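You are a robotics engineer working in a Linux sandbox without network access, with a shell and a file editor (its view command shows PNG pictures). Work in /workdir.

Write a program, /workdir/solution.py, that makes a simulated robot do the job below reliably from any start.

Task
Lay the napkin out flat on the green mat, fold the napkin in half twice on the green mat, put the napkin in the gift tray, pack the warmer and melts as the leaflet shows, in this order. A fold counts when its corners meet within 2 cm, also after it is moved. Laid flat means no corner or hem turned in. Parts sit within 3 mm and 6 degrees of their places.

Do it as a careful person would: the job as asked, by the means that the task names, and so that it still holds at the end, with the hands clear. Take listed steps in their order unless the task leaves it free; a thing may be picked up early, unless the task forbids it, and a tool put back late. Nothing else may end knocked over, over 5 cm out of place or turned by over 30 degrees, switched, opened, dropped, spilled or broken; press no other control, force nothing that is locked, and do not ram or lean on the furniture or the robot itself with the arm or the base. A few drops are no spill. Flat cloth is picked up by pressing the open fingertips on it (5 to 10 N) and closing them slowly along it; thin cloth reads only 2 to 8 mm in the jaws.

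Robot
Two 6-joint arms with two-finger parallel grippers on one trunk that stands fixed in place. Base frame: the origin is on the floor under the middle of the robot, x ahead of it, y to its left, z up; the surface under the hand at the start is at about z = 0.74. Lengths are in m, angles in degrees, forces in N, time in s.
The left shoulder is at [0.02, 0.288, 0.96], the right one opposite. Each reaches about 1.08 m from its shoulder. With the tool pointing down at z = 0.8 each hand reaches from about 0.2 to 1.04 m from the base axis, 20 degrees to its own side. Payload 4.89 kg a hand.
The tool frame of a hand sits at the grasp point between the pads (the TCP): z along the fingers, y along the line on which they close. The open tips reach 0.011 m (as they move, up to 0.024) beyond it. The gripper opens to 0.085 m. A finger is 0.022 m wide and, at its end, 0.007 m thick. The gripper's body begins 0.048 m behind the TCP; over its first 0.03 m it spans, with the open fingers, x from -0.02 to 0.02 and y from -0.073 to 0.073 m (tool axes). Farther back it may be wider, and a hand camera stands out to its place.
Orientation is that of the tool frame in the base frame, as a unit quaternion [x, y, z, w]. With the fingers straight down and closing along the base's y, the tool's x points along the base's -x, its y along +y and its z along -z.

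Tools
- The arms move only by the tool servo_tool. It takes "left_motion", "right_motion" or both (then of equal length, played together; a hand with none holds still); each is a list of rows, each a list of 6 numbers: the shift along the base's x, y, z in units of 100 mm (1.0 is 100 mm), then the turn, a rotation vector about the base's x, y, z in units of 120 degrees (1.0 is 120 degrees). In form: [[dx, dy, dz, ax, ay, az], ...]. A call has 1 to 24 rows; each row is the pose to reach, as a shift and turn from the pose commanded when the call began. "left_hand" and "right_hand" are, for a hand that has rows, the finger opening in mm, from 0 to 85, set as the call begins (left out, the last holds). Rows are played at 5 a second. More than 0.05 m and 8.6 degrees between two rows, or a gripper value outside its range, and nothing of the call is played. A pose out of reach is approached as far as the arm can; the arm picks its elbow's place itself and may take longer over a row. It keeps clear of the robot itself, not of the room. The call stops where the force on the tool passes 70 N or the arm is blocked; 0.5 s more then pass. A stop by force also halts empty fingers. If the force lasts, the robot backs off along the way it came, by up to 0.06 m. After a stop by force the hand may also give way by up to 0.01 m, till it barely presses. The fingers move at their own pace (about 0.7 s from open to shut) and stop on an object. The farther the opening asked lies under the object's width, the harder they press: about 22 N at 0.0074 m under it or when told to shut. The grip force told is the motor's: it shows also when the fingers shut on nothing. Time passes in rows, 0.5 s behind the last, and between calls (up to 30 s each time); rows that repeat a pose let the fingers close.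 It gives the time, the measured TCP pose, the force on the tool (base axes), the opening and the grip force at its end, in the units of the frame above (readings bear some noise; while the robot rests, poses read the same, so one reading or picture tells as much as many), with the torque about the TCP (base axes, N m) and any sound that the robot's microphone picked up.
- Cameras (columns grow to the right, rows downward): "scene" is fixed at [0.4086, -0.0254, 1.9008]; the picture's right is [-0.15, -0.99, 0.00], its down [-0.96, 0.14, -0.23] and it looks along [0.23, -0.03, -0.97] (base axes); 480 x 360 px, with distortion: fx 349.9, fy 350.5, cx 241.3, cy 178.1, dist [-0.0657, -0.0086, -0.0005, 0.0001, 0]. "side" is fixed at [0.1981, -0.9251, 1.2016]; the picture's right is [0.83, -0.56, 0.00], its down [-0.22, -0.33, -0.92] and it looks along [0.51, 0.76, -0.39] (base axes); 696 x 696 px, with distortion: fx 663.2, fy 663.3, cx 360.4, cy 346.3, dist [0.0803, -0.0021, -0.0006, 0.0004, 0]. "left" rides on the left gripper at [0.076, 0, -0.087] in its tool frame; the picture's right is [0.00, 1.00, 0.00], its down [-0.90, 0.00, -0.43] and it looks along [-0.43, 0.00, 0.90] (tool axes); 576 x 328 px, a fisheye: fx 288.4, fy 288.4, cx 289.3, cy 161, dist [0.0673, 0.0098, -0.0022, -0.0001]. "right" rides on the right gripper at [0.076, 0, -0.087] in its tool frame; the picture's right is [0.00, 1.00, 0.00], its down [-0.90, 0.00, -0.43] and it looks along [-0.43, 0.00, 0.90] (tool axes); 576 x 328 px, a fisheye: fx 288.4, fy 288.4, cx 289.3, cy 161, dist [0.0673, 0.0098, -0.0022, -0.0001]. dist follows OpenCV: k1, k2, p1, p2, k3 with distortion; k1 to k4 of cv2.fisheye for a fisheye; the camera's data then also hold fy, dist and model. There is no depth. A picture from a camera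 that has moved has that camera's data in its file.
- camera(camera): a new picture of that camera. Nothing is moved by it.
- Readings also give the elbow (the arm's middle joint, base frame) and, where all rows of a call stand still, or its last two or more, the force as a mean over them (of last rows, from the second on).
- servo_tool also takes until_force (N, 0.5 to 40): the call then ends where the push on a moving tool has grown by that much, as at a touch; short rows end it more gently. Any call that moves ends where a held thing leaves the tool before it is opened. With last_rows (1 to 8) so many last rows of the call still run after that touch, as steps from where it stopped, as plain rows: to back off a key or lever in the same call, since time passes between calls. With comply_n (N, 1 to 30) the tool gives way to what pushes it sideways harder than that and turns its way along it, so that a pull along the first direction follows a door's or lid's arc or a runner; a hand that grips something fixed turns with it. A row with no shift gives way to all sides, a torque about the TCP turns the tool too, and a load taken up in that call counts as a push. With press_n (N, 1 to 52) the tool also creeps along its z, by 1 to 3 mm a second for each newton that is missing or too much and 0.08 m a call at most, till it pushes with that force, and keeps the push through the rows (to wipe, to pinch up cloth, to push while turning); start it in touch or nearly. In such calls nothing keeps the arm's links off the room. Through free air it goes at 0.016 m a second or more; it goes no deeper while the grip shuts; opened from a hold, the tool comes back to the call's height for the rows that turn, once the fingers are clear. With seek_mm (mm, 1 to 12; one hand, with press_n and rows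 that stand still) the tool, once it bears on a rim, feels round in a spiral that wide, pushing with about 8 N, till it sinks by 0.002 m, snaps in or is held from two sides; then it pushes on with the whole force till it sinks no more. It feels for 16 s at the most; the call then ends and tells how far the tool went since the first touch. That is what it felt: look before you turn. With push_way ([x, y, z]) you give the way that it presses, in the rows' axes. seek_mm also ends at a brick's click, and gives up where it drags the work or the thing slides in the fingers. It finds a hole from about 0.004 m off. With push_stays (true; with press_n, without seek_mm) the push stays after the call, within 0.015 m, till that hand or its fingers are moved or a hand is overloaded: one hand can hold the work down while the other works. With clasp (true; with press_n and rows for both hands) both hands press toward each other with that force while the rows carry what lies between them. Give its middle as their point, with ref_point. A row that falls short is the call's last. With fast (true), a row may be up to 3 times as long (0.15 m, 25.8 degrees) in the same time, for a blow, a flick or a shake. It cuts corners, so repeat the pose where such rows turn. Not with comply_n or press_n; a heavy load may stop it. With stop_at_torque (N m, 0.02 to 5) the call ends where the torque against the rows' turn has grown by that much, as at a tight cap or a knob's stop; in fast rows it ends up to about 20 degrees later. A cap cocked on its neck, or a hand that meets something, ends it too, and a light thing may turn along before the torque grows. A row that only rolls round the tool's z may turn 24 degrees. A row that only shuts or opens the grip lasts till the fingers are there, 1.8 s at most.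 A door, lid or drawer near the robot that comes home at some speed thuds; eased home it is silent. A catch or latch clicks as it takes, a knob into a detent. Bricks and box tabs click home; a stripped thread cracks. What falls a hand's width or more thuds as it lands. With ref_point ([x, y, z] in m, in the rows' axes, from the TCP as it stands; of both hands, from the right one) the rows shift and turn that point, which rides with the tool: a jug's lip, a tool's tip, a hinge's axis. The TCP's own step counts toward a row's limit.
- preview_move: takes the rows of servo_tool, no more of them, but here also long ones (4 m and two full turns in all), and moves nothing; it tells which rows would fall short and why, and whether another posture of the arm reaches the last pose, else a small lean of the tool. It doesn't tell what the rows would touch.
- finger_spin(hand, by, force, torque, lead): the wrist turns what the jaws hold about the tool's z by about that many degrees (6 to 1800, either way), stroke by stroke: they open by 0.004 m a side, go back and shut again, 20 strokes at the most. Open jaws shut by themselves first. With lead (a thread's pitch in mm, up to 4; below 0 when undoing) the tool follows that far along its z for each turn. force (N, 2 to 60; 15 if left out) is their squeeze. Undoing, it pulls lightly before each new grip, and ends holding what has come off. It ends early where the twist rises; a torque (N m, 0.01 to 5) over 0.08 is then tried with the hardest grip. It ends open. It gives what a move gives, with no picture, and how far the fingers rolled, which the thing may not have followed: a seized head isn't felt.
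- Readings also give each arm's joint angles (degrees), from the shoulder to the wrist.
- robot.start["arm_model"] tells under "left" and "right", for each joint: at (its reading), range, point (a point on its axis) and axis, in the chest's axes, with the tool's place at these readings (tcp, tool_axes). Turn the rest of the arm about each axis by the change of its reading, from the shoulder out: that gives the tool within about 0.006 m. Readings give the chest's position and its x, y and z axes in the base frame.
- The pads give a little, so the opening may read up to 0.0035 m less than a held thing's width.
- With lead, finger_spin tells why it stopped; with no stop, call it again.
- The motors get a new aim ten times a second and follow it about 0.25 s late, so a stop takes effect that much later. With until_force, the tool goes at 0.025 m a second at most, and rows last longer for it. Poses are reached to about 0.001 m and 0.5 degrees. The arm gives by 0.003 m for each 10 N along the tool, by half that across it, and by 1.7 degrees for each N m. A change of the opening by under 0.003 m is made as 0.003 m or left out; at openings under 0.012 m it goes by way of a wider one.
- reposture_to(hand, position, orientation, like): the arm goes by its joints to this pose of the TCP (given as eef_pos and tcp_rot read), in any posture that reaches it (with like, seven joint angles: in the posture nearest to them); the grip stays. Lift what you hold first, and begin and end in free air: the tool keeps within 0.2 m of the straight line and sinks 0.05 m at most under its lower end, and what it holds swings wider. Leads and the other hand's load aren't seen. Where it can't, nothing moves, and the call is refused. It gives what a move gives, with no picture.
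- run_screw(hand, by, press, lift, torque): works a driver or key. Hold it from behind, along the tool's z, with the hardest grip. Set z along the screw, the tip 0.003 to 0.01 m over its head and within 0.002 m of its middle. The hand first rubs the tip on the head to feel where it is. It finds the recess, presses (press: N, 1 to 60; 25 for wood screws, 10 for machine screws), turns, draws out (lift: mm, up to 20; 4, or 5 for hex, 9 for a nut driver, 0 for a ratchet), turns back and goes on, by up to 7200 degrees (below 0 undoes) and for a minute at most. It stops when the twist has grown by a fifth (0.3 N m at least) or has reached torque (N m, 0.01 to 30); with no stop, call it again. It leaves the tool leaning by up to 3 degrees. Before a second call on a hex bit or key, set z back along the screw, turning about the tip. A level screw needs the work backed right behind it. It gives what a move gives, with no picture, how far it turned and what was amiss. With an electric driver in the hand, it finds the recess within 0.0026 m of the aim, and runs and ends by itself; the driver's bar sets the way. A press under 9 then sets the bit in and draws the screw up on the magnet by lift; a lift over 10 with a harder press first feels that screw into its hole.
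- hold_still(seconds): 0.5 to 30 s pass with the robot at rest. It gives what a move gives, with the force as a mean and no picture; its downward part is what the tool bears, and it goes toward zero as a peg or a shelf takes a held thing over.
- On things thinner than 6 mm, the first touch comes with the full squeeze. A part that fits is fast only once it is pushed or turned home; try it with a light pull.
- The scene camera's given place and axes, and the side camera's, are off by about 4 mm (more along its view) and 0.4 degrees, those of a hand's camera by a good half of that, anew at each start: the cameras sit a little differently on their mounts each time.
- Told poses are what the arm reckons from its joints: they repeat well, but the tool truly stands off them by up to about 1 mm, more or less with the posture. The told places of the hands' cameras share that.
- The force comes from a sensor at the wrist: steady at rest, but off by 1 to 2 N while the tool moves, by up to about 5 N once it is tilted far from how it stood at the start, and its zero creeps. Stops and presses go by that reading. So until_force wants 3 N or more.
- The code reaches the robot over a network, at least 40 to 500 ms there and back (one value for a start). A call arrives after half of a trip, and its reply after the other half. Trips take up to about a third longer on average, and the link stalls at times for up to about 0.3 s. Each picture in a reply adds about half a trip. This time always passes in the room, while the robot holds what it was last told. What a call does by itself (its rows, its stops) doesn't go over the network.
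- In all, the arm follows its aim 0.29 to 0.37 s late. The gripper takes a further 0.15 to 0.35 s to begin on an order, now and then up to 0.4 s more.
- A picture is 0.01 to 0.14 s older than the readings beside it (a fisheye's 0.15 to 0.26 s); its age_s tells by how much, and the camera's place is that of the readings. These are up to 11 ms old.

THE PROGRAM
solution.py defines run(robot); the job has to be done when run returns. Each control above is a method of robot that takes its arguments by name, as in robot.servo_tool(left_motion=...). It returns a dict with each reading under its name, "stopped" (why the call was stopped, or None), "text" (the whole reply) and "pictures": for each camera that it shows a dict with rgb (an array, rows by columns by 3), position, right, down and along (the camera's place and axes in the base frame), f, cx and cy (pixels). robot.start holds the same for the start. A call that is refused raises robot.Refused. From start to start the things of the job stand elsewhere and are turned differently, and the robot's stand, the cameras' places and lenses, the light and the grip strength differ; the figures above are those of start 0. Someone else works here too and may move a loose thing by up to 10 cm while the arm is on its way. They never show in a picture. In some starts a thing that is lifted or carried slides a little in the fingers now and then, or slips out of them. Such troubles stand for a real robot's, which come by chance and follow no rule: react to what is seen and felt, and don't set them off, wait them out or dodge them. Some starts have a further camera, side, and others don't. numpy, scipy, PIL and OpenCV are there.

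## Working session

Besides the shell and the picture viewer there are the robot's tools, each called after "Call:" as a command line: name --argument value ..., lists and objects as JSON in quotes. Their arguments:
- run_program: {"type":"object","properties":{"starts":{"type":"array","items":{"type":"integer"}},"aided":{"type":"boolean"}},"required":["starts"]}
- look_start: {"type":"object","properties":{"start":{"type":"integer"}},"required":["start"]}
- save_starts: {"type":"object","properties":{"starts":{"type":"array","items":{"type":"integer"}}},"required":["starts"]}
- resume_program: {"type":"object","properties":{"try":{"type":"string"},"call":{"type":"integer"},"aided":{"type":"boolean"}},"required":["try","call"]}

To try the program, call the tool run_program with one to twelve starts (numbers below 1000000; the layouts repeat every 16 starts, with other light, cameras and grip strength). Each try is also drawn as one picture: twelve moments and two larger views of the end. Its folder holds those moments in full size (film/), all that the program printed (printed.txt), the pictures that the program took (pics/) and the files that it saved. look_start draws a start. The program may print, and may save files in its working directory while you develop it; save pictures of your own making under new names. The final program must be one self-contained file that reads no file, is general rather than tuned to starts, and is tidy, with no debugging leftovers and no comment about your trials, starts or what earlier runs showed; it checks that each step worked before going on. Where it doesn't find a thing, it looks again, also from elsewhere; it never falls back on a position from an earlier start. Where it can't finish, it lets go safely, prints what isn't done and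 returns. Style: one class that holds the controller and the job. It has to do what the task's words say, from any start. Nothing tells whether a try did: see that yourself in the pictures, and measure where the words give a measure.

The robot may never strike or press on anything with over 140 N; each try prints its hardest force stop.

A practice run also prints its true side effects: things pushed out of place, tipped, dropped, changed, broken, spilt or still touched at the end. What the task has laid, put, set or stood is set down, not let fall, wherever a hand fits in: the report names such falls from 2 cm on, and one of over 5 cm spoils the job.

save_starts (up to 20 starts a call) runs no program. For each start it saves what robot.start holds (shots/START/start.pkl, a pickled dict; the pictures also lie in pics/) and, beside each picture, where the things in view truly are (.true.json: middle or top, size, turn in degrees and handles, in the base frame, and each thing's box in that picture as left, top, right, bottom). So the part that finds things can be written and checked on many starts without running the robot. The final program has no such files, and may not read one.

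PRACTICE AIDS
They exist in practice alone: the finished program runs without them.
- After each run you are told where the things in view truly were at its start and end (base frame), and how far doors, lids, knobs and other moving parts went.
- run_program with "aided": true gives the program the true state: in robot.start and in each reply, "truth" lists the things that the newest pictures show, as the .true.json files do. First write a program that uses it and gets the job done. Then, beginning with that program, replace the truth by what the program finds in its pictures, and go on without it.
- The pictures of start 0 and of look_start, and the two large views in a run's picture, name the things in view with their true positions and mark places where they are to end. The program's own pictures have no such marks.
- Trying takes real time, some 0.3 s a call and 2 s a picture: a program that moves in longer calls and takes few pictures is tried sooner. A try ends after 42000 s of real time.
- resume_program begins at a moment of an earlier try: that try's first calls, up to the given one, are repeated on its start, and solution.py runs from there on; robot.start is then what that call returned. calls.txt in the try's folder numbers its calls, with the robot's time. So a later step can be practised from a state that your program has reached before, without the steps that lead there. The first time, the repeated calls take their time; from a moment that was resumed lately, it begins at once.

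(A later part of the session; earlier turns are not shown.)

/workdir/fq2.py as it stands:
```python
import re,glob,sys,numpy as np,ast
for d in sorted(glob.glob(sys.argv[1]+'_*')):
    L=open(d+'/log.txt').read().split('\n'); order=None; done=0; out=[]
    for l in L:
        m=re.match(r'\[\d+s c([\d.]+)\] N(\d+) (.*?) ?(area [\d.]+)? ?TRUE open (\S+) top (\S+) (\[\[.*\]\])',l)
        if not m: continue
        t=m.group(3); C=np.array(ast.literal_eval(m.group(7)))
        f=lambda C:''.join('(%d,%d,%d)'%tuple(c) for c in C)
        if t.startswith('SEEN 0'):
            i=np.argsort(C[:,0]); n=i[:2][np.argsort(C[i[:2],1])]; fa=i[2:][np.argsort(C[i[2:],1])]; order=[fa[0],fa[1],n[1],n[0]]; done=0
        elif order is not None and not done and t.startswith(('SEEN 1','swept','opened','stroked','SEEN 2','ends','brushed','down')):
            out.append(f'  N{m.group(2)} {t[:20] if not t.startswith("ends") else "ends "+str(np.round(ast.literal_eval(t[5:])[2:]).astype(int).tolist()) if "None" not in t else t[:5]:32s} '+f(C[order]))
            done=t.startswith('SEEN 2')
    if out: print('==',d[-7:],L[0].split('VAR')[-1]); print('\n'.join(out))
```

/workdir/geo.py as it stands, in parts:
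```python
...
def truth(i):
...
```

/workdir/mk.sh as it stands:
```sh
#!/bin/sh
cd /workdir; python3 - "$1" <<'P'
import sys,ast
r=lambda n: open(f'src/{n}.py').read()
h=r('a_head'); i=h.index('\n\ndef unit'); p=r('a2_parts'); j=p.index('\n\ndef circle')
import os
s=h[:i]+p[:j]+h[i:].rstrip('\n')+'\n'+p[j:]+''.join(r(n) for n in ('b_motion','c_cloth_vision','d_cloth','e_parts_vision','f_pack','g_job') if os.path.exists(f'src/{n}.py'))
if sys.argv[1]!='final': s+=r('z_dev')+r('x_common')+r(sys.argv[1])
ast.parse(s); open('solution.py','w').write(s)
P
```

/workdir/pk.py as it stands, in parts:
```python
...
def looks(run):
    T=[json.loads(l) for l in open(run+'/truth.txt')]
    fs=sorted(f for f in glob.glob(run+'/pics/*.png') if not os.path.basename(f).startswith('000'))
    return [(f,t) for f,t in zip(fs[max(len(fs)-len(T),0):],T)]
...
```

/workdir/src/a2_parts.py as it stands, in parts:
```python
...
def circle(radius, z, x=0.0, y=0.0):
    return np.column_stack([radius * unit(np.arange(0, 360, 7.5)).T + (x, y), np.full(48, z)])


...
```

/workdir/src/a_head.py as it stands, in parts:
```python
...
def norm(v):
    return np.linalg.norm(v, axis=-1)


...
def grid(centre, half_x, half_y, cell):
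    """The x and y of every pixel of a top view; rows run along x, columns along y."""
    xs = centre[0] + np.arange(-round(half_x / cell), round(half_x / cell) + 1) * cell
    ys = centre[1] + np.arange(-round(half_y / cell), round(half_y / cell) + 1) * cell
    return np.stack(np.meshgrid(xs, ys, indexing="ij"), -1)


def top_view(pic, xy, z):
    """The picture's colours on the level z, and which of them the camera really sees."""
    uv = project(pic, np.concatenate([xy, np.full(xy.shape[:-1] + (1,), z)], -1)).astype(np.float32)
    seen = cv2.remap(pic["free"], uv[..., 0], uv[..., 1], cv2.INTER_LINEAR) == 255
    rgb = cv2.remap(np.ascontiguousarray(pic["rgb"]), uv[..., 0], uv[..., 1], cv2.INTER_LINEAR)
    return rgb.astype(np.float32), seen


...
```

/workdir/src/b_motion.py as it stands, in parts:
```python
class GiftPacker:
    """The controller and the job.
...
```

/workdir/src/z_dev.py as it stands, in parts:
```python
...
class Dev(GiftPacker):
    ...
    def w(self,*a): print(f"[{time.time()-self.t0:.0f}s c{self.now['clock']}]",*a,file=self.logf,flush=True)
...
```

```bash
cd /workdir && cat > dr.py <<'E'
import re,glob,sys,numpy as np,ast,json
rows=[]
for d in sorted(sum([glob.glob(f'runs/{r}_*') for r in sys.argv[1:]],[])):
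    L=open(d+'/log.txt').read().split('\n')
    try: mat=np.array([json.loads(l)['mat'] for l in open(d+'/truth.txt')][-1])
    except Exception: continue
    for i,l in enumerate(L):
        m=re.match(r'\[\d+s c([\d.]+)\] N\d+ tips (\[\[.*?\]\]) .*TRUE open (\S+) top (\S+) (\[\[.*\]\])',l)
        if not m: continue
        C=np.array(ast.literal_eval(m.group(5)),float); T=np.array(ast.literal_eval(m.group(2)),float)
        k=np.argsort(C[:,0]); n=k[:2][np.argsort(C[k[:2],1])]; fa=k[2:][np.argsort(C[k[2:],1])]; order=[fa[0],fa[1],n[1],n[0]]; C=C[order]
        P=W=None;H=F=None; op=None
        for l2 in L[i+1:i+22]:
            if "'left_hand': 0.0" in l2 and P is None:
                q=re.findall(r'\|[lr] (\[.*?\])(\[.*?\]) F\[.*?\] w([\d.]+)',l2); 
                if len(q)<2: break
                P=np.array([(np.array(ast.literal_eval(a))[:2]-mat+0.023*np.sin(np.radians(ast.literal_eval(b)[1:])))*1000 for a,b,_ in q]); W=[float(w)*1000 for _,_,w in q]
            m2=re.match(r'\[\d+s c([\d.]+)\] N\d+ (hang|SEEN)(.*?)TRUE open (\S+) top (\S+) (\[\[.*\]\])',l2)
            if m2:
                X=np.array(ast.literal_eval(m2.group(6)),float)[order]
                if m2.group(2)=='hang': H=X
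                else: F=X; txt=m2.group(3); break
        if P is None or F is None or np.linalg.norm(F[0]-F[1])>80: continue
        mf,mn=(C[0]+C[1])[:2]/2,(C[2]+C[3])[:2]/2; u=(mf-mn)/np.linalg.norm(mf-mn); v=np.array([-u[1],u[0]])
        off=[(P[0]-mf)@v,(P[1]-mn)@v]; ins=[-(P[0]-mf)@u,(P[1]-mn)@u]
        e=[F[1]-F[0],F[2]-F[3]]
        rows.append((d[5:8]+'_'+d[-2:],off,ins,W,e,C,F,txt))
        print(d[5:8]+'_'+d[-2:],'off %5.1f %5.1f'%tuple(off),'ins %2.0f %2.0f'%tuple(ins),'w %4.1f %4.1f'%tuple(W),'ey %4d %4d'%(e[0][1],e[1][1]),'ex %4d %4d'%(e[0][0],e[1][0]),'| z0',C[:,2].astype(int),'len',int(np.linalg.norm((C[0]-C[1])[:2])),int(np.linalg.norm((C[2]-C[3])[:2])),'| D %d %d'%(np.linalg.norm(e[0]),np.linalg.norm(e[1])),txt[:44])
import pickle; pickle.dump(rows,open('dr.pkl','wb'))
E
python3 dr.py 033 034 037 049 050
```

```text
033_32 off   0.9   8.9 ins 22 19 w  2.0  2.0 ey   14    6 ex  -11  -14 | z0 [ 1  1 13  1] len 337 317 | D 17 15  1 0.2 0.1 0.9 1.1 [165 326 162 330] 0.012 a
033_33 off   5.9   0.5 ins 13 22 w  2.1  2.1 ey   -6    3 ex  -10    3 | z0 [7 1 1 1] len 306 336 | D 11 4  1 0.5 0.3 0.2 0.2 [164 339 167 327] 0.005 a
033_35 off  -4.2  -0.3 ins 18 23 w  4.6  2.3 ey   -6    2 ex   24    7 | z0 [14  1  2  2] len 316 322 | D 24 7  1 0.2 0.1 0.5 1.7 [161 343 146 339] 0.021 a
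033_36 off  -0.2   2.5 ins 22 24 w  2.0  2.4 ey    6    4 ex    1    1 | z0 [3 1 4 6] len 330 317 | D 6 4  1 0.7 0.2 0.2 0.4 [162 336 170 326] 0.005 a
033_38 off  -0.7   1.2 ins 23 22 w  2.1  2.3 ey   10    6 ex   -9   -8 | z0 [3 1 7 7] len 336 323 | D 13 12  1 0.2 0.2 0.1 0.9 [164 338 165 321] 0.009 a
033_39 off   4.2   4.9 ins 20 22 w  2.8  2.0 ey    3    5 ex  -11   -5 | z0 [ 1 12  6  2] len 319 332 | D 13 8  1 0.3 0.1 0.1 0.3 [164 338 160 339] 0.008 a
033_40 off   0.5   1.9 ins 19 23 w  2.0  2.3 ey    6   -1 ex   -3    1 | z0 [6 4 4 2] len 330 328 | D 8 3  1 0.5 0.1 0.3 0.3 [162 344 164 331] 0.005 a
033_45 off   1.4   3.6 ins 19 21 w  2.0  2.0 ey    4  -22 ex  -17  -22 | z0 [11  1  5  7] len 325 331 | D 18 31  1 2.0 0.2 0.3 0.3 [175 339 158 328] 0.021 a
033_46 off  -3.1   3.1 ins 18 22 w  2.4  2.4 ey   42    7 ex   43   -1 | z0 [16  1  4  1] len 329 318 | D 60 7  1 0.1 0.1 0.2 0.5 [165 332 159 332] 0.008 a
034_52 off   8.7  -1.3 ins 19 23 w  2.0  2.0 ey  -12  -15 ex  -22   -8 | z0 [ 5  1  8 11] len 304 325 | D 25 22  1 0.6 0.7 0.3 0.5 [155 336 162 332] 0.007 a
034_53 off  -0.0  -1.2 ins 21 23 w  2.1  2.1 ey    6    4 ex   -2   -1 | z0 [7 1 1 3] len 329 333 | D 8 4  1 0.3 0.1 0.2 0.6 [165 335 165 333] 0.005 a
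034_54 off   4.0   1.8 ins 23 23 w  2.0  2.0 ey    6    0 ex    5    8 | z0 [1 3 9 6] len 328 331 | D 8 12  1 0.4 0.1 0.3 0.2 [162 339 165 333] 0.005 a
034_55 off   3.7  -0.6 ins 20 23 w  2.5  2.1 ey    4    3 ex    1    5 | z0 [1 8 1 4] len 331 321 | D 7 6  1 0.3 0.1 0.2 0.1 [161 341 165 335] 0.005 a
034_56 off   1.9  -2.6 ins 20 23 w  3.4  2.3 ey    6    9 ex    0    3 | z0 [ 1  6  2 19] len 334 322 | D 7 11  1 0.2 0.2 0.2 0.3 [164 341 167 332] 0.006 a
034_57 off   4.5  -2.5 ins 18 24 w  2.0  2.0 ey    5    1 ex    1    8 | z0 [ 2 11  1 10] len 323 325 | D 10 8  1 0.6 0.3 0.4 0.1 [161 338 165 336] 0.009 a
034_58 off   0.8  -2.7 ins 12 23 w  1.9  2.4 ey  -12    4 ex   27   19 | z0 [ 1  1  1 11] len 316 326 | D 31 19  1 0.2 0.3 0.3 2.2 [161 341 156 347] 0.023 a
034_60 off   2.8   0.0 ins 21 22 w  1.6  2.1 ey    8    3 ex   -9   -3 | z0 [1 1 1 5] len 329 334 | D 12 4  1 0.5 0.1 0.3 1.0 [167 339 155 332] 0.011 a
034_62 off  -2.4   1.4 ins 17 22 w  2.1  2.1 ey    4    2 ex    2   -1 | z0 [18  3  1  1] len 324 335 | D 6 2  1 0.2 0.1 0.2 0.1 [167 341 165 332] 0.004 a
034_63 off   6.9   1.1 ins 17 22 w  2.3  2.0 ey   -1    5 ex    3   10 | z0 [ 1 12  1  1] len 329 328 | D 13 11  1 0.6 0.1 0.1 0.1 [161 333 164 345] 0.008 a
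037_64 off   1.0  -1.3 ins 21 23 w  2.0  2.5 ey    7    9 ex   -7   -2 | z0 [ 1  1  4 10] len 333 329 | D 9 11  1 0.2 0.1 0.3 0.2 [164 341 159 333] 0.006 a
037_65 off  -1.4   2.0 ins 20 25 w  2.0  2.0 ey   13    0 ex   -8   -6 | z0 [7 1 8 9] len 324 328 | D 15 8  1 0.3 0.2 0.3 0.5 [164 342 168 330] 0.008 a
037_66 off  -0.4  -0.1 ins 21 21 w  2.1  2.1 ey    7    5 ex   -1   -3 | z0 [3 1 1 7] len 330 334 | D 7 6  1 0.2 0.2 0.2 0.2 [165 341 170 332] 0.005 a
037_69 off  -0.5   0.7 ins 19 21 w  2.0  2.0 ey    7    2 ex   -1    7 | z0 [5 2 1 1] len 329 329 | D 7 7  1 0.2 0.1 0.2 0.3 [159 338 170 330] 0.007 a
037_70 off   0.6   4.0 ins 23 22 w  2.0  2.3 ey    7    2 ex  -12   -6 | z0 [1 1 5 4] len 331 331 | D 13 7  1 0.2 0.2 0.2 0.5 [165 336 161 339] 0.008 a
037_71 off   1.1   4.1 ins 23 21 w  1.9  1.9 ey   11    3 ex   -4   -5 | z0 [1 1 4 1] len 323 332 | D 11 6  1 0.1 0.4 0.2 0.5 [165 342 164 336] 0.008 a
037_72 off  -3.6  -1.3 ins 17 23 w  1.9  1.9 ey    7    7 ex    2    1 | z0 [16  3  1  6] len 325 332 | D 9 7  1 0.2 0.2 0.2 0.5 [165 341 165 338] 0.007 a
037_73 off  -1.1   6.5 ins 20 22 w  2.0  2.0 ey    6    3 ex  -10   -6 | z0 [10  1 13  2] len 325 332 | D 11 10  1 0.1 0.2 0.2 0.8 [165 340 167 330] 0.009 a
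037_74 off   0.5   4.1 ins 21 27 w  2.0  2.0 ey    2    1 ex    0    4 | z0 [ 3  1 14  5] len 335 330 | D 2 15  1 0.4 0.1 0.1 0.2 [161 338 167 326] 0.004 a
037_75 off -11.4  -2.4 ins 14 21 w  1.6  2.4 ey   47    3 ex   27   -3 | z0 [28  3  1  9] len 318 333 | D 55 4  1 0.2 0.0 0.2 0.3 [165 342 168 336] 0.003 a
049_77 off  -4.1   4.9 ins 17 21 w  2.0  2.0 ey    7  -24 ex  -16  -18 | z0 [19  1  1  1] len 324 329 | D 18 30  None 1.7 0.3 0.2 0.7 [178 341 161 329] 0.02
049_77 off  -0.2   1.8 ins 22 21 w  2.0  2.0 ey   10   -4 ex    0    1 | z0 [1 3 1 7] len 330 323 | D 10 4  1 0.4 0.4 0.3 0.1 [165 342 167 335] 0.005 a
049_79 off  -0.3   9.3 ins 20 22 w  1.9  1.9 ey    5   -8 ex   -6    8 | z0 [10  1 18  1] len 325 324 | D 7 19  1 0.5 0.1 0.3 0.4 [162 342 159 330] 0.008 a
049_82 off   5.2   0.5 ins 20 23 w  2.0  2.0 ey  -18   16 ex   19   16 | z0 [6 4 1 7] len 329 333 | D 26 22  None 1.5 0.4 0.2 1.7 [150 337 167 328] 0.01
049_83 off   3.7   3.9 ins 20 27 w  1.6  1.6 ey  -22    6 ex   12   15 | z0 [8 1 1 1] len 320 332 | D 25 16  1 0.3 0.3 0.4 1.2 [158 341 173 332] 0.011 a
049_85 off   0.9   2.9 ins 20 23 w  5.2  2.1 ey   10    5 ex   -2    2 | z0 [4 2 8 9] len 329 328 | D 10 7  1 0.4 0.2 0.3 0.2 [164 338 167 326] 0.003 a
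049_86 off   5.9   2.9 ins 21 24 w  2.0  2.0 ey    4    4 ex   -9   -6 | z0 [1 6 1 2] len 330 326 | D 10 7  1 0.2 0.2 0.2 0.4 [164 336 162 338] 0.008 a
049_87 off   3.1   1.4 ins 20 23 w  2.4  2.4 ey    4    0 ex   -1   -1 | z0 [6 6 1 4] len 335 329 | D 7 1  1 0.6 0.2 0.2 0.1 [161 339 167 333] 0.005 a
050_66 off   0.9  -0.4 ins 19 23 w  2.1  2.1 ey    5    6 ex    3    4 | z0 [12  1  2  7] len 321 333 | D 5 7  1 0.2 0.2 0.2 0.3 [165 342 161 332] 0.005 a
050_70 off   1.0   7.3 ins 23 24 w  2.0  3.2 ey    9  -10 ex  -18  -20 | z0 [ 6  1 13  2] len 324 325 | D 20 23  1 0.7 0.4 0.2 1.3 [149 330 155 352] 0.016 a
050_71 off   2.9   5.0 ins 21 22 w  1.9  1.9 ey    5    6 ex    6    4 | z0 [4 4 7 1] len 333 334 | D 9 7  1 0.6 0.1 0.2 0.2 [164 341 168 332] 0.004 a
050_72 off   3.3   1.2 ins 20 25 w  1.9  1.9 ey    7    2 ex    0   -2 | z0 [ 2  1  7 12] len 329 316 | D 7 4  1 0.4 0.2 0.3 0.2 [162 341 169 329] 0.005 a
050_73 off   6.9   8.4 ins 22 25 w  1.5  2.0 ey  -18    3 ex   14   17 | z0 [ 1  3 13  4] len 327 329 | D 23 17  1 0.3 0.4 0.2 1.6 [162 338 174 332] 0.012 a
050_75 off   5.7   2.7 ins 16 22 w  1.9  2.9 ey  -32    3 ex    5   21 | z0 [ 4 14  4  2] len 332 333 | D 35 21  1 0.1 0.2 0.7 1.5 [162 327 174 335] 0.017 a
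050_77 off  -1.4   4.1 ins 15 22 w  2.4  2.0 ey    7  -13 ex  -12  -11 | z0 [18  5  5  4] len 321 331 | D 15 17  1 1.2 0.3 0.4 1.0 [170 333 164 326] 0.013 a
050_83 off   2.8   3.5 ins 19 22 w  2.0  2.0 ey    6    6 ex    3    6 | z0 [5 3 2 1] len 332 327 | D 7 8  1 1.0 0.1 0.2 0.3 [165 339 167 329] 0.009 a
050_86 off   2.9   7.6 ins 23 25 w  2.0  2.0 ey    8    2 ex   -9   -8 | z0 [ 1  2 11  3] len 326 327 | D 12 8  1 0.2 0.2 0.1 0.8 [165 327 159 341] 0.012 a
050_87 off   1.1   4.8 ins 24 22 w  2.4  4.3 ey    8  -20 ex  -12  -13 | z0 [1 2 1 1] len 321 332 | D 14 23  1 1.1 0.3 0.3 0.2 [171 336 161 326] 0.014 a
```

```bash
cd /workdir && sed -n 385,432p old/d_cloth_037.py; python3 fq2.py runs/037 | grep -v "ends\|swept" | cut -c1-150
```

```text
        return None if empty else ends

    def turn_over(self, cloth):
        """The second fold: carry the near end over to the far one and stroke its hems out."""
        far = np.array([corner["tip"] for corner in self.corners(cloth)[:1:-1]])
        near = self.sweep(cloth, [0.044], 3, self.FOLD_INSET, 0.152 - self.FOLD_INSET)
        if near is None:
            return False
        start, span, line = self.grip_middle(), self.span(), heading(near[1] - near[0])
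        from_left = (start - near[0]) @ unit(line)

        def lifted(ahead, up):
            return self.side_by_side(start + ahead * unit(line + 90), up, line, span)

        def landed(ahead, up, opening=0.0, wider=0.0):
            way = heading(far[1] - far[0])
            middle = far[0] + (from_left - wider / 2) * unit(way) + (ahead - 0.033) * unit(way + 90)
            return self.side_by_side(middle, up, way, span + wider, 0.0, opening)

        if not self.carry([lifted(0.01, 0.025), lifted(0.04, 0.06), lifted(0.09, 0.1)], 0.16):
            return False
        below = self.see_cloth(self.look("left"))
        self.note("lifted", below)
        if below is not None and (((below["outline"] - near[0]) @ unit(line + 90)) < 0.045).sum() > 40:
            self.carry([lifted(0.04, 0.06), lifted(0.01, 0.025), lifted(0.0, 0.008)], 0.16)
            return False
        for stations in ([lifted(0.15, 0.11), landed(-0.05, 0.075)], None):
            if not self.carry(stations or [landed(-0.018, 0.035)], 0.16):
                return False
            again = self.ends_seen(far, heading(far[1] - far[0]) - 90)
            far = far if again is None else again
        if not self.carry([landed(0.0, 0.008)], 0.1):
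            return False
        self.go(landed(0.0, 0.008, 0.04), grip=dict.fromkeys(HANDS, 40))
        self.note("opened", shot=True)
        out = self.FOLD_INSET - 0.009
        self.carry([landed(ahead, up, 0.04, share * out) for ahead, up, share in
                    ((0.016, 0.01, 0.0), (0.024, 0.022, 0.3), (0.035, 0.02, 0.7), (0.042, 0.013, 0.9), (0.046, 0.006, 1.0))], 0.06)
        self.bear_down(HANDS, 3)
        self.note("stroked", shot=True)
        self.carry([landed(0.046, 0.05, 0.04, out)], 0.1)
        return True

    def stow(self, cloth):
        """Take the folded napkin by its last fold, swing it toward the tray and draw it over the rim into the bay."""
        deep = self.DEEP
        ends = self.sweep(cloth, np.linspace(deep + 0.008, 0.016, 4), self.TILT, 0.016, 0.142)
        if ends is None:
== start64  0.033 0.056
  N23 SEEN 1 0.2 0.1 0.3 0             (148,44,1)(141,51,1)(-188,51,7)(-186,42,1)
  N26 SEEN 1 0.1 0.2 0.4 0             (148,44,1)(141,51,1)(-188,51,7)(-186,42,1)
  N29 SEEN 1 0.1 0.2 0.3 0             (148,44,1)(141,51,1)(-188,51,7)(-186,42,1)
  N35 opened                           (158,29,3)(152,36,2)(121,14,46)(109,30,24)
  N36 stroked                          (158,30,0)(152,38,0)(175,25,9)(147,39,2)
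  N37 SEEN 2 0.1 0.2 1.3 0             (158,30,1)(152,37,1)(176,26,9)(146,39,10)
== start65  0.044 0.056
  N11 SEEN 1 0.3 0.2 0.3 0             (148,37,1)(140,50,4)(-192,49,7)(-186,49,1)
  N17 opened                           (148,37,1)(140,50,3)(115,40,26)(119,39,17)
  N18 stroked                          (147,40,0)(139,51,1)(153,44,13)(141,43,2)
  N19 SEEN 2 0.5 0.3 0.8 1             (147,40,1)(140,51,2)(151,41,21)(138,43,12)
== start66  0.033 0.076
  N11 SEEN 1 0.2 0.2 0.2 0             (143,46,1)(142,53,1)(-194,53,3)(-191,48,1)
  N17 opened                           (130,46,1)(126,56,1)(109,46,26)(113,36,22)
  N18 stroked                          (131,46,0)(126,56,1)(144,47,12)(134,39,1)
  N19 SEEN 2 0.7 0.2 0.8 1             (131,46,1)(126,56,2)(144,47,14)(133,41,8)
== start69  0.044 0.056
  N14 SEEN 1 0.2 0.1 0.2 0             (134,16,1)(133,23,3)(-193,12,7)(-200,10,5)
  N20 opened                           (131,16,1)(129,24,5)(103,20,29)(101,15,31)
  N21 stroked                          (132,17,0)(129,24,1)(131,26,3)(131,22,4)
  N22 SEEN 2 0.4 0.3 1.0 0             (131,17,1)(129,24,1)(128,25,16)(130,21,16)
== start70  0.033 0.076
  N11 SEEN 1 0.2 0.2 0.2 0             (150,14,2)(138,21,1)(-193,23,4)(-187,21,1)
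  N17 opened                           (138,26,2)(127,31,1)(131,22,22)(79,5,8)
  N18 stroked                          (139,26,0)(127,31,1)(149,20,2)(128,23,8)
  N19 SEEN 2 0.3 0.3 1.2 1             (139,26,1)(127,31,2)(149,21,3)(128,21,17)
== start71  0.044 0.076
  N11 SEEN 1 0.1 0.4 0.2 0             (143,41,7)(139,52,6)(-194,54,4)(-189,51,1)
  N17 opened                           (135,40,6)(131,49,1)(111,46,28)(109,36,23)
  N18 stroked                          (135,39,0)(132,51,1)(148,46,2)(108,37,5)
  N19 SEEN 2 0.5 0.4 0.9 0             (135,40,3)(131,51,1)(148,46,4)(118,36,22)
== start72  0.033 0.056
  N11 SEEN 1 0.2 0.2 0.2 0             (139,42,1)(141,49,7)(-194,52,3)(-195,45,1)
  N17 opened                           (149,38,1)(152,45,7)(125,42,36)(113,34,18)
  N18 stroked                          (150,39,0)(152,46,1)(155,42,4)(139,30,15)
  N19 SEEN 2 0.5 0.2 0.3 0             (150,39,1)(152,46,1)(155,42,5)(136,31,18)
== start73  0.044 0.056
  N11 SEEN 1 0.1 0.2 0.2 0             (147,15,1)(137,21,1)(-195,22,10)(-189,19,2)
  N17 opened                           (133,14,1)(122,19,1)(112,1,29)(115,9,21)
  N18 stroked                          (132,14,0)(122,19,1)(152,6,1)(136,13,1)
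  N19 SEEN 2 0.3 0.4 0.3 1             (132,14,1)(122,20,1)(152,6,5)(134,14,13)
== start74  0.033 0.076
  N17 SEEN 1 0.4 0.1 0.1 0             (139,51,1)(139,53,1)(-189,49,18)(-193,48,3)
  N23 opened                           (145,40,1)(145,41,3)(73,37,25)(78,39,8)
  N24 stroked                          (145,40,0)(145,41,1)(165,26,4)(155,25,17)
  N25 SEEN 2 0.1 0.3 0.6 0             (145,40,1)(145,41,2)(164,28,5)(156,23,17)
== start75  0.044 0.076
  N11 SEEN 1 0.2 0.0 0.2 0             (113,5,1)(140,52,13)(-194,51,3)(-191,48,1)
  N17 opened                           (108,11,1)(135,46,5)(96,27,32)(99,24,17)
  N18 stroked                          (108,12,1)(134,48,2)(161,37,9)(146,31,5)
  N19 SEEN 2 0.3 0.2 0.8 0             (108,12,1)(135,48,2)(161,36,11)(147,31,11)
```

```bash
cd /workdir && python3 fq2.py runs/050 | awk '/start66|start71|start72|start83|start85|start86|start70/{p=1} /start65|start73|start75|start77|start87/{p=0} p' | cut -c1-150
```

```text
== start66 [5s c1.9]    servo_tool {'left_motion': 5}  |l [0.6252, 0.4155, 1.0][0.0, 0.0, -0.0] F[0.3, -0.4, 0.2] w0.0853 g0.1
  N13 SEEN 1 0.2 0.2 0.2 0             (139,38,1)(142,43,1)(-188,53,4)(-192,47,1)
  N14 ends [[-188, 53], [-194, -111]]  (139,38,1)(142,43,1)(-188,53,4)(-192,47,1)
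  N15 swept 0.0081 0.0088              (139,38,1)(142,43,1)(-152,43,24)(-157,46,4)
  N17 ends [[143, 44], [143, -113]]    (139,38,1)(142,43,1)(36,35,77)(32,36,51)
  N18 ends [[146, 44], [143, -113]]    (139,39,1)(142,43,1)(87,37,37)(83,39,11)
  N19 down                             (141,40,1)(144,44,1)(110,38,34)(106,39,9)
  N20 opened                           (141,40,1)(145,45,1)(132,40,15)(113,41,17)
  N21 brushed                          (151,39,1)(157,46,1)(147,40,6)(146,39,17)
  N22 brushed                          (151,39,1)(157,46,1)(147,40,6)(147,39,17)
  N23 brushed                          (151,39,1)(157,46,1)(148,40,6)(147,39,17)
  N24 SEEN 2 0.5 0.2 0.5 0             (151,39,1)(157,46,1)(148,40,6)(147,39,17)
== start70 [7s c2.3]    servo_tool {'left_motion': 7}  |l [0.6279, 0.5662, 1.0003][-0.0, 0.0, -0.0] F[0.2, -0.5, -0.3] w0.0853 g0.0
  N11 SEEN 1 0.7 0.4 0.2 1             (143,8,1)(125,17,1)(-211,-13,7)(-191,-3,1)
  N12 ends [[-211, -9], [-188, -156]]  (143,8,1)(125,17,1)(-211,-13,7)(-191,-3,1)
  N13 swept 0.002 0.0023               (137,0,1)(118,8,1)(-176,-9,10)(-182,1,0)
  N15 ends [[137, 8], [139, -151]]     (138,-1,1)(119,8,1)(36,-3,63)(-75,-64,24)
  N16 ends [[137, 9], [139, -151]]     (138,3,1)(119,11,1)(82,1,24)(-53,-98,26)
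  N17 down                             (141,10,1)(122,16,1)(103,3,23)(-35,-111,26)
  N18 opened                           (141,10,1)(122,16,1)(122,2,25)(-37,-113,23)
  N19 brushed                          (140,15,1)(120,20,1)(134,13,3)(13,-76,9)
  N20 brushed                          (139,16,1)(120,20,1)(134,14,3)(14,-76,9)
  N21 brushed                          (139,16,1)(120,21,1)(134,15,4)(14,-76,9)
  N22 SEEN 2 0.1 0.2 0.1 1             (139,16,1)(120,21,1)(134,15,4)(14,-76,9)
== start71 [7s c2.3]    servo_tool {'left_motion': 7}  |l [0.5783, 0.4179, 1.0001][-0.0, 0.0, -0.0] F[0.7, -0.3, 0.8] w0.0851 g0.0
  N18 SEEN 1 0.6 0.1 0.2 0             (134,50,1)(140,55,7)(-192,48,9)(-196,42,7)
  N19 ends [[-196, 49], [-196, -112]]  (134,50,1)(140,55,7)(-192,48,9)(-196,42,7)
  N20 swept 0.0072 0.0096              (134,50,1)(140,55,6)(-165,41,25)(-159,34,13)
  N22 ends [[138, 52], [143, -108]]    (134,50,1)(140,55,6)(33,45,83)(33,36,67)
  N23 ends [[142, 51], [143, -108]]    (138,48,1)(144,53,7)(85,46,44)(84,36,29)
  N24 down                             (156,46,1)(163,50,7)(107,45,42)(106,36,26)
  N25 opened                           (156,46,1)(162,49,8)(128,46,22)(124,41,8)
  N26 brushed                          (157,46,1)(164,49,4)(141,48,3)(144,42,4)
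  N27 brushed                          (159,45,1)(165,49,4)(142,48,3)(145,43,4)
  N28 brushed                          (159,45,1)(165,49,4)(142,48,3)(145,43,4)
  N29 SEEN 2 0.4 0.2 0.2 0             (159,45,1)(165,49,4)(142,48,3)(145,43,4)
== start72 [7s c2.3]    servo_tool {'left_motion': 7}  |l [0.5256, 0.4178, 1.0][-0.0, -0.0, -0.0] F[0.1, -0.5, 0.0] w0.0851 g0.1
  N9 SEEN 1 0.4 0.2 0.3 0             (142,45,1)(142,52,1)(-192,48,4)(-190,46,1)
  N10 ends [[-190, 48], [-191, -111]]  (142,45,1)(142,52,1)(-192,48,4)(-190,46,1)
  N11 swept 0.0099 0.0027              (141,39,1)(141,46,1)(-160,37,32)(-159,49,2)
  N13 ends [[140, 47], [146, -117]]    (141,39,1)(142,45,1)(31,41,81)(33,41,57)
  N14 ends [[143, 48], [157, -117]]    (143,43,1)(143,49,1)(80,41,42)(77,37,10)
  N15 down                             (146,45,1)(145,52,1)(105,39,41)(101,35,9)
  N16 opened                           (146,45,1)(145,52,1)(129,46,22)(75,34,7)
  N17 brushed                          (146,45,1)(145,52,1)(136,50,6)(79,33,4)
  N18 brushed                          (146,45,1)(145,52,1)(136,50,6)(79,32,4)
  N19 brushed                          (146,45,1)(145,52,1)(136,50,6)(79,30,4)
  N20 SEEN 2 0.2 0.3 0.4 0             (146,45,1)(145,52,1)(136,50,6)(79,30,4)
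== start83 [6s c1.8]    servo_tool {'left_motion': 5}  |l [0.5502, 0.3698, 1.0005][0.0, 0.0, -0.0] F[0.3, 0.0, 0.5] w0.0852 g0.1
  N13 SEEN 1 1.0 0.1 0.2 0             (137,45,3)(140,51,5)(-188,50,11)(-194,44,13)
  N14 ends [[-195, 52], [-198, -107]]  (137,45,3)(140,51,5)(-188,50,11)(-194,44,13)
  N15 swept 0.002 0.0044               (137,45,3)(141,51,5)(-162,46,29)(-162,34,17)
  N17 ends [[141, 51], [143, -109]]    (137,45,3)(141,50,5)(35,45,83)(35,34,70)
  N18 ends [[140, 52], [143, -109]]    (138,45,3)(141,50,6)(86,45,43)(86,33,31)
  N19 down                             (138,45,3)(142,50,7)(105,46,42)(105,34,30)
  N20 opened                           (138,45,4)(141,50,8)(126,44,30)(110,49,16)
  N21 brushed                          (136,48,1)(140,52,2)(135,52,3)(130,53,8)
  N22 brushed                          (137,47,1)(141,52,2)(137,51,3)(132,55,7)
  N23 brushed                          (138,47,1)(141,52,2)(137,51,3)(134,54,8)
  N24 SEEN 2 0.3 0.5 0.2 0             (138,47,1)(141,52,2)(137,51,3)(134,54,8)
== start85 [8s c2.4]    servo_tool {'left_motion': 8}  |l [0.6763, 0.514, 0.9999][0.0, 0.0, -0.0] F[-0.4, 0.1, 0.5] w0.0853 g0.0
  N22 SEEN 1 0.3 0.3 0.3 0             (141,15,2)(146,24,3)(-187,24,2)(-191,18,1)
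  N23 ends [[-190, 24], [-192, -137]]  (141,15,2)(146,24,3)(-187,24,2)(-191,18,1)
  N24 swept 0.0023 0.0044              (138,13,2)(143,22,3)(-157,14,28)(-156,21,0)
  N26 ends [[141, 22], [142, -140]]    (139,13,2)(144,22,3)(35,12,81)(35,19,54)
  N27 ends [[146, 20], [142, -140]]    (141,12,3)(146,20,4)(86,12,43)(86,19,16)
  N28 down                             (150,10,4)(155,18,8)(111,12,41)(111,18,13)
  N29 opened                           (150,10,4)(155,18,7)(129,7,38)(123,14,31)
  N30 brushed                          (151,12,1)(156,20,2)(152,17,5)(144,21,9)
  N31 brushed                          (154,11,1)(159,19,2)(155,17,5)(154,20,7)
  N32 brushed                          (154,12,1)(159,19,2)(155,17,5)(154,20,7)
  N33 SEEN 2 0.5 0.3 0.1 0             (154,12,1)(159,19,2)(155,17,5)(154,20,7)
== start86 [7s c2.5]    servo_tool {'left_motion': 7}  |l [0.6238, 0.5744, 1.0002][0.0, 0.0, -0.0] F[-0.1, -0.4, 0.2] w0.0853 g0.1
  N11 SEEN 1 0.2 0.2 0.1 0             (147,15,7)(138,23,5)(-195,23,5)(-187,21,3)
  N12 ends [[-196, 23], [-188, -142]]  (147,15,7)(138,23,5)(-195,23,5)(-187,21,3)
  N13 swept 0.0047 0.004               (144,12,7)(135,20,4)(-163,21,9)(-163,17,0)
  N15 ends [[144, 19], [142, -146]]    (143,14,7)(133,21,5)(38,16,62)(-57,-59,21)
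  N16 ends [[142, 24], [160, -141]]    (142,20,7)(132,26,4)(87,16,24)(-17,-63,26)
  N17 down                             (141,31,7)(129,34,4)(105,17,22)(9,-86,24)
  N18 opened                           (141,31,6)(129,35,3)(128,19,14)(9,-87,22)
  N19 brushed                          (140,33,6)(128,36,3)(133,24,6)(26,-98,18)
  N20 brushed                          (140,33,6)(128,36,3)(133,24,6)(26,-98,18)
  N21 brushed                          (140,33,6)(128,36,4)(134,24,6)(26,-98,18)
  N22 SEEN 2 0.3 0.2 0.1 0             (140,33,6)(128,36,4)(134,24,6)(26,-98,18)
```

```bash
cd /workdir && cat rc.py | head -40; cat sh.py | head -40; ls runs/050_start66 runs/050_start66/pics | head -60 | tr '\n' ' '
```

```text
import re,glob,ast,json,numpy as np,pk,solution as S
# raised corners: survey tips against hover tips
def ctl(d):
    c=S.GiftPacker.__new__(S.GiftPacker); c.camera_errors={}
    for l in open(d+'/log.txt'):
        m=re.search(r'calib (\w+) (\[.*\])',l)
        if m and m.group(1) not in c.camera_errors: c.camera_errors[m.group(1)]=np.array(ast.literal_eval(m.group(2)))[6:]/1000
    return c
def pic(c,f,t):
    p=pk.load(f); h=t['cam']; c.mat=np.array(t['mat']); c.pose=lambda k: np.array(t[k][0]); c.width=lambda k: t[k][1]
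    return c.unmasked(h,p)
if __name__=='__main__':
  rows=[]
  for d in sorted(glob.glob('runs/03[47]_*')):
    c=ctl(d); L=pk.looks(d); last=None; sv=None
    for l in open(d+'/log.txt'):
        m=re.search(r'look (\w+) (\d+)',l)
        if m: last=int(m.group(2))
        if ' SEEN 0' in l: sv=last
        m=re.search(r' tips (\[\[.*?\]\]).*TRUE.*(\[\[.*\]\])',l)
        if m:
            p=pic(c,*L[sv-1]); cl=c.see_cloth(p); K=c.corners(cl); K=K[2:]+K[:2]
            H=np.array(ast.literal_eval(m.group(1))); T=np.array(ast.literal_eval(m.group(2)))
            for k,h in zip(K,H):
                s=(k['tip']-c.mat)*1000; t=T[np.argmin(S.norm(T[:,:2]-h))]
                rows.append((t[2],d[-2:],np.round(s-t[:2]).astype(int).tolist(),(h-t[:2]).tolist(),round(float(S.norm(s-h))),round(k['flaw'],1)))
  for r in sorted(rows,key=lambda r:-r[4])[:22]: print(r)
  print(np.percentile([r[4] for r in rows],[50,75,90]))
import sys,re,cv2,numpy as np,pk,solution as S
# sh.py OUT run size cols half_side half_hand notes... : crops of all pictures taken just before the listed notes (numbers)
out,d,size,cols,hs,hh=sys.argv[1],sys.argv[2],int(sys.argv[3]),int(sys.argv[4]),float(sys.argv[5]),float(sys.argv[6]); want=sys.argv[7:]
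looks=pk.looks(d); ims=[]; last={}; got={}
for l in open(d+'/log.txt'):
    m=re.search(r'look (\w+) (\d+)',l)
    if m: last[m.group(1)[0:2]]=int(m.group(2))
    m=re.match(r'\[\d+s c[\d.]+\] N(\d+) (\S+)',l)
    if m: got[m.group(1)]=(m.group(2),dict(last))
for w in want:
    k=re.match(r'\d+',w).group(); name,last=got[k]
    for cam in w[len(k):] or 'lrs':
        f,t=looks[last[{'l':'le','r':'ri','s':'si','c':'sc'}[cam]]-1]; p=pk.load(f); rgb=p['rgb'][...,::-1].copy()
        n=pk.things(t).get('napkin'); C=np.array(n['own_corners']) if n else np.zeros((0,3))
        if cam in 'sc':
            P=np.array(n['centre']) if n else np.array(t['left'][0][:3]); u=S.project(p,P); h=hs*p['f']/np.linalg.norm(P-p['position'])
        else: u=np.array([289,164]); h=hh
        s=size/2/h; im=cv2.warpAffine(rgb,np.array([[s,0,size/2-s*u[0]],[0,s,size/2-s*u[1]]]),(size,size),flags=cv2.INTER_CUBIC)
        for j,c in enumerate(S.project(p,C) if n else []):
            q=np.clip((c-u)*s+size/2,-999,9999).astype(int); cv2.circle(im,tuple(q.tolist()),2,(255,255,0),-1); cv2.putText(im,'abcd'[j],(int(q[0])+3,int(q[1])-2),0,0.4,(255,0,0),1)
        cv2.putText(im,f'{k} {name} {cam}',(2,14),0,0.5,(0,255,255),1); ims.append(im)
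while len(ims)%cols: ims.append(ims[0]*0)
cv2.imwrite(out,np.vstack([np.hstack(ims[k:k+cols]) for k in range(0,len(ims),cols)]))
runs/050_start66: calls.txt film film.png log.txt n01.png n02.png n03.png n04.png n05.png n06.png n08.png n10.png n13.png n16.png n24.png pics printed.txt solution.py truth.txt  runs/050_start66/pics: 000_left.json 000_left.png 000_right.json 000_right.png 000_scene.json 000_scene.png 000_side.json 000_side.png 004_right.json 004_right.png 008_right.json 008_right.png 012_right.json 012_right.png 015_right.json 015_right.png 019_right.json 019_right.png 024_left.json 024_left.png 028_left.json 028_left.png 031_left.json 031_left.png 035_left.json 035_left.png 037_left.json 037_left.png 040_left.json 040_left.png 051_right.json 051_right.png 058_left.json 058_left.png 070_right.json 070_right.png 072_right.json 072_right.png 
```

```bash
cd /workdir && cat pk.py && cat > ds.py <<'E'
# dataset of survey / tray pictures with true corners
import re,glob,sys,ast,pickle,numpy as np,pk,rc,solution as S
out=[]
for d in sorted(sum([glob.glob(f'runs/{r}_*') for r in sys.argv[1:]],[])):
    c=rc.ctl(d); L=pk.looks(d); last={}; order=None; prev=None
    for l in open(d+'/log.txt'):
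        m=re.search(r'look (\w+) (\d+)',l)
        if m: last[m.group(1)]=int(m.group(2))
        m=re.match(r'\[\d+s c([\d.]+)\] N(\d+) (.*?) ?(area [\d.]+)? ?TRUE open (\S+) top (\S+) (\[\[.*\]\])',l)
        if not m: continue
        t=m.group(3); C=np.array(ast.literal_eval(m.group(7)),float)
        if t.startswith('SEEN 0'):
            i=np.argsort(C[:,0]); n=i[:2][np.argsort(C[i[:2],1])]; fa=i[2:][np.argsort(C[i[2:],1])]; order=[fa[0],fa[1],n[1],n[0]]
        kind=None
        if t.startswith('SEEN'):
            kind={'SEEN 0':0,'SEEN 1':1,'SEEN 2':2}.get(t[:6])
            if kind is None and prev in (0,1) and float(m.group(5))<0.6: kind=prev+1
            prev={'SEEN 0':0,'SEEN 1':1,'SEEN 2':2}.get(t[:6]); cam='left'
        elif t.startswith('stowed') and 'not' not in t: kind=3; cam='right'
        if kind is None or order is None: continue
        f,tr=L[last[cam]-1]
        out.append(dict(run=d[5:8]+'_'+d[-2:],n=int(m.group(2)),kind=kind,C=C[order],f=f,t=tr,err=dict(c.camera_errors),open=float(m.group(5)),txt=t))
pickle.dump(out,open('ds.pkl','wb')); print(np.bincount([o['kind'] for o in out]))
E
./mk.sh run31; python3 ds.py 033 034 037 049 050
cat > dv.py <<'E'
import pickle,sys,numpy as np,cv2,rc,solution as S
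D=pickle.load(open('ds.pkl','rb'))
def load(o):
    c=S.GiftPacker.__new__(S.GiftPacker); c.camera_errors=o['err']; p=rc.pic(c,o['f'],o['t']); return c,p
if __name__=='__main__':
    kind=int(sys.argv[2]); ims=[]
    for o in D:
        if o['kind']!=kind or o['run'][:3] not in sys.argv[3:]: continue
        c,p=load(o); C=o['C']/1000; mid=c.mat+C[0,:2]-(0.075,0.075) if kind==2 else c.mat+(-.113,-.355)
        xy=S.grid(mid,0.12,0.12,0.001); rgb,_=S.top_view(p,xy,S.TABLE+(0.004 if kind==2 else 0.022)); im=np.ascontiguousarray(rgb.astype(np.uint8)[::-1,::-1,::-1])
        for k,q in enumerate(C): 
            u=(120-(c.mat+q[:2]-mid)*1000).astype(int); cv2.circle(im,(int(u[1]),int(u[0])),1,((255,0,0),(255,255,0),(0,255,255),(255,255,255))[k],-1)
        Dm=np.linalg.norm(o['C'][:,None]-o['C'],axis=-1).max()
        cv2.putText(im,f"{o['run']} {Dm:.0f}",(2,236),0,0.45,(255,255,255),1); ims.append(im)
    while len(ims)%6: ims.append(ims[0]*0)
    cv2.imwrite(sys.argv[1],np.vstack([np.hstack(ims[k:k+6]) for k in range(0,len(ims),6)]))
E
python3 dv.py v/f2all.png 2 037 050
```

```text
import numpy as np, cv2, json, glob, os
from PIL import Image
def load(path):
    p=json.load(open(path[:-4]+'.json'))
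    for k in ('position','right','down','along','dist'): p[k]=np.array(p[k],float)
    p['rgb']=np.array(Image.open(path).convert('RGB')); p.setdefault('model','pinhole'); return p
def looks(run):
    T=[json.loads(l) for l in open(run+'/truth.txt')]
    fs=sorted(f for f in glob.glob(run+'/pics/*.png') if not os.path.basename(f).startswith('000'))
    return [(f,t) for f,t in zip(fs[max(len(fs)-len(T),0):],T)]
def things(t): return {x['name']+('_top' if 'top' in x else ''):x for x in (t['truth'] or [])}
[54 56 74 27]
```

View /workdir/v/f2all.png

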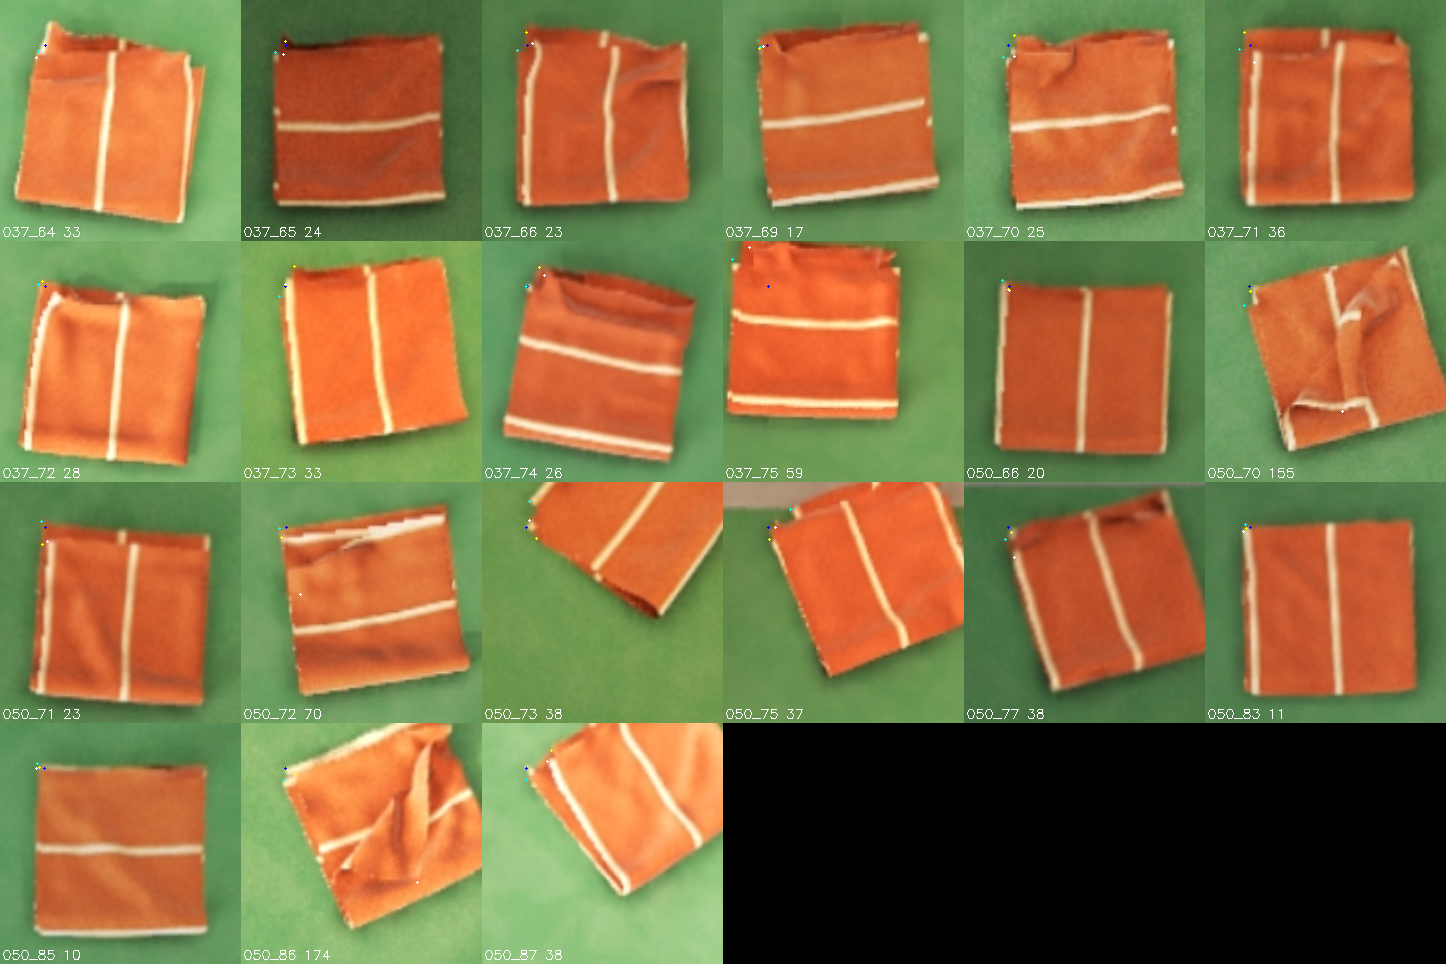

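```bash
cd /workdir && cat > sw.py <<'E'
import pickle,numpy as np
D=pickle.load(open('ds.pkl','rb')); prev=None
for o in D:
    if o['kind']==3 and prev and prev['run']==o['run'] and prev['kind']==2 and o['run'][:3] in ('037','050'):
        A,B=prev['C'],o['C']; f=lambda C:np.linalg.norm(C[:,None]-C,axis=-1).max()
        a=A-A[0]; b=B-B[0]; b=np.column_stack([b[:,1],-b[:,0],b[:,2]])
        print(o['run'],'%3d->%3d'%(f(A),f(B)),'before',a[1:].astype(int).tolist(),'after',b[1:].astype(int).tolist(),'change',(b-a)[1:].astype(int).tolist(),o['txt'])
    prev=o
E
python3 sw.py; python3 dv.py v/f3all.png 3 037 050
```

```text
037_65  24-> 26 before [[-7, 11, 1], [4, 1, 20], [-9, 3, 11]] after [[-15, 6, 2], [-1, -11, 16], [-15, -7, 13]] change [[-8, -5, 1], [-5, -12, -4], [-6, -10, 2]] stowed [190. 187.] 0.099
037_66  23-> 27 before [[-5, 10, 1], [13, 1, 13], [2, -5, 7]] after [[-5, 8, 0], [13, -3, 17], [-9, 6, 12]] change [[0, -2, -1], [0, -4, 4], [-11, 11, 5]] stowed [169. 182.] 0.105
037_69  17-> 32 before [[-2, 7, 0], [-3, 8, 15], [-1, 4, 15]] after [[-22, 10, 2], [-25, 2, 20], [-22, -1, 21]] change [[-20, 3, 2], [-22, -6, 5], [-21, -5, 6]] stowed [161. 175.] 0.098
037_70  25-> 35 before [[-12, 5, 1], [10, -5, 2], [-11, -5, 16]] after [[-16, 3, 0], [13, -7, 4], [-19, -1, 17]] change [[-4, -2, -1], [3, -2, 2], [-8, 4, 1]] stowed [176. 163.] 0.098
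037_71  36-> 32 before [[-4, 11, -2], [13, 6, 1], [-17, -4, 19]] after [[-3, 7, -1], [12, 5, 4], [-15, -4, 20]] change [[1, -4, 1], [-1, -1, 3], [2, 0, 1]] stowed [182. 168.] 0.107
037_72  27-> 29 before [[2, 7, 0], [5, 3, 4], [-14, -8, 17]] after [[-1, 3, 0], [0, 2, 4], [-25, -1, 16]] change [[-3, -4, 0], [-5, -1, 0], [-11, 7, -1]] stowed [169. 178.] 0.096
037_73  33-> 37 before [[-10, 6, 0], [20, -8, 4], [2, 0, 12]] after [[-16, 1, 0], [14, -21, 6], [-14, -7, 12]] change [[-6, -5, 0], [-6, -13, 2], [-16, -7, 0]] stowed [181. 180.] 0.107
037_74  25-> 17 before [[0, 1, 1], [19, -12, 4], [11, -17, 16]] after [[-1, 0, 1], [8, -7, 13], [-6, 0, 16]] change [[-1, -1, 0], [-11, 5, 9], [-17, 17, 0]] stowed [172. 186.] 0.107
037_75  59-> 30 before [[27, 36, 1], [53, 24, 10], [39, 19, 10]] after [[-6, 7, 4], [20, -6, 13], [-1, -4, 17]] change [[-33, -29, 3], [-33, -30, 3], [-40, -23, 7]] stowed [157. 181.] 0.106
050_66  20-> 21 before [[6, 7, 0], [-3, 1, 5], [-4, 0, 16]] after [[1, 5, 0], [-12, 0, 5], [-15, 0, 14]] change [[-5, -2, 0], [-9, -1, 0], [-11, 0, -2]] stowed [170. 168.] 0.093
050_70 155->151 before [[-19, 5, 0], [-5, -1, 3], [-125, -92, 8]] after [[-24, 12, 0], [-10, 5, 3], [-140, -49, 29]] change [[-5, 7, 0], [-5, 6, 0], [-15, 43, 21]] stowed [167. 169.] 0.091
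050_72  69-> 79 before [[-1, 7, 0], [-10, 5, 5], [-67, -15, 3]] after [[-10, 7, -5], [-22, 0, 0], [-79, -12, -1]] change [[-9, 0, -5], [-12, -5, -5], [-12, 3, -4]] stowed [177. 178.] 0.108
050_75  36-> 50 before [[18, -22, 2], [-12, -1, -1], [0, -8, 13]] after [[0, -31, 12], [-24, 12, 0], [-17, 2, 14]] change [[-18, -9, 10], [-12, 13, 1], [-17, 10, 1]] stowed [179. 187.] 0.114
050_83  10-> 16 before [[3, 5, 1], [-1, 4, 2], [-4, 7, 7]] after [[0, 2, 3], [-14, 4, 1], [-15, 7, 2]] change [[-3, -3, 2], [-13, 0, -1], [-11, 0, -5]] stowed [171. 165.] 0.094
050_86 174->174 before [[-12, 3, -2], [-6, -9, 0], [-114, -131, 12]] after [[-17, 5, -5], [-20, -13, -3], [-152, -84, 21]] change [[-5, 2, -3], [-14, -4, -3], [-38, 47, 9]] stowed [176. 174.] 0.103
050_87  38-> 33 before [[-11, 0, -2], [18, -25, 2], [7, -21, -3]] after [[-17, 5, -1], [-16, -28, 3], [-26, -21, -3]] change [[-6, 5, 1], [-34, -3, 1], [-33, 0, 0]] stowed [200. 192.] 0.108
```

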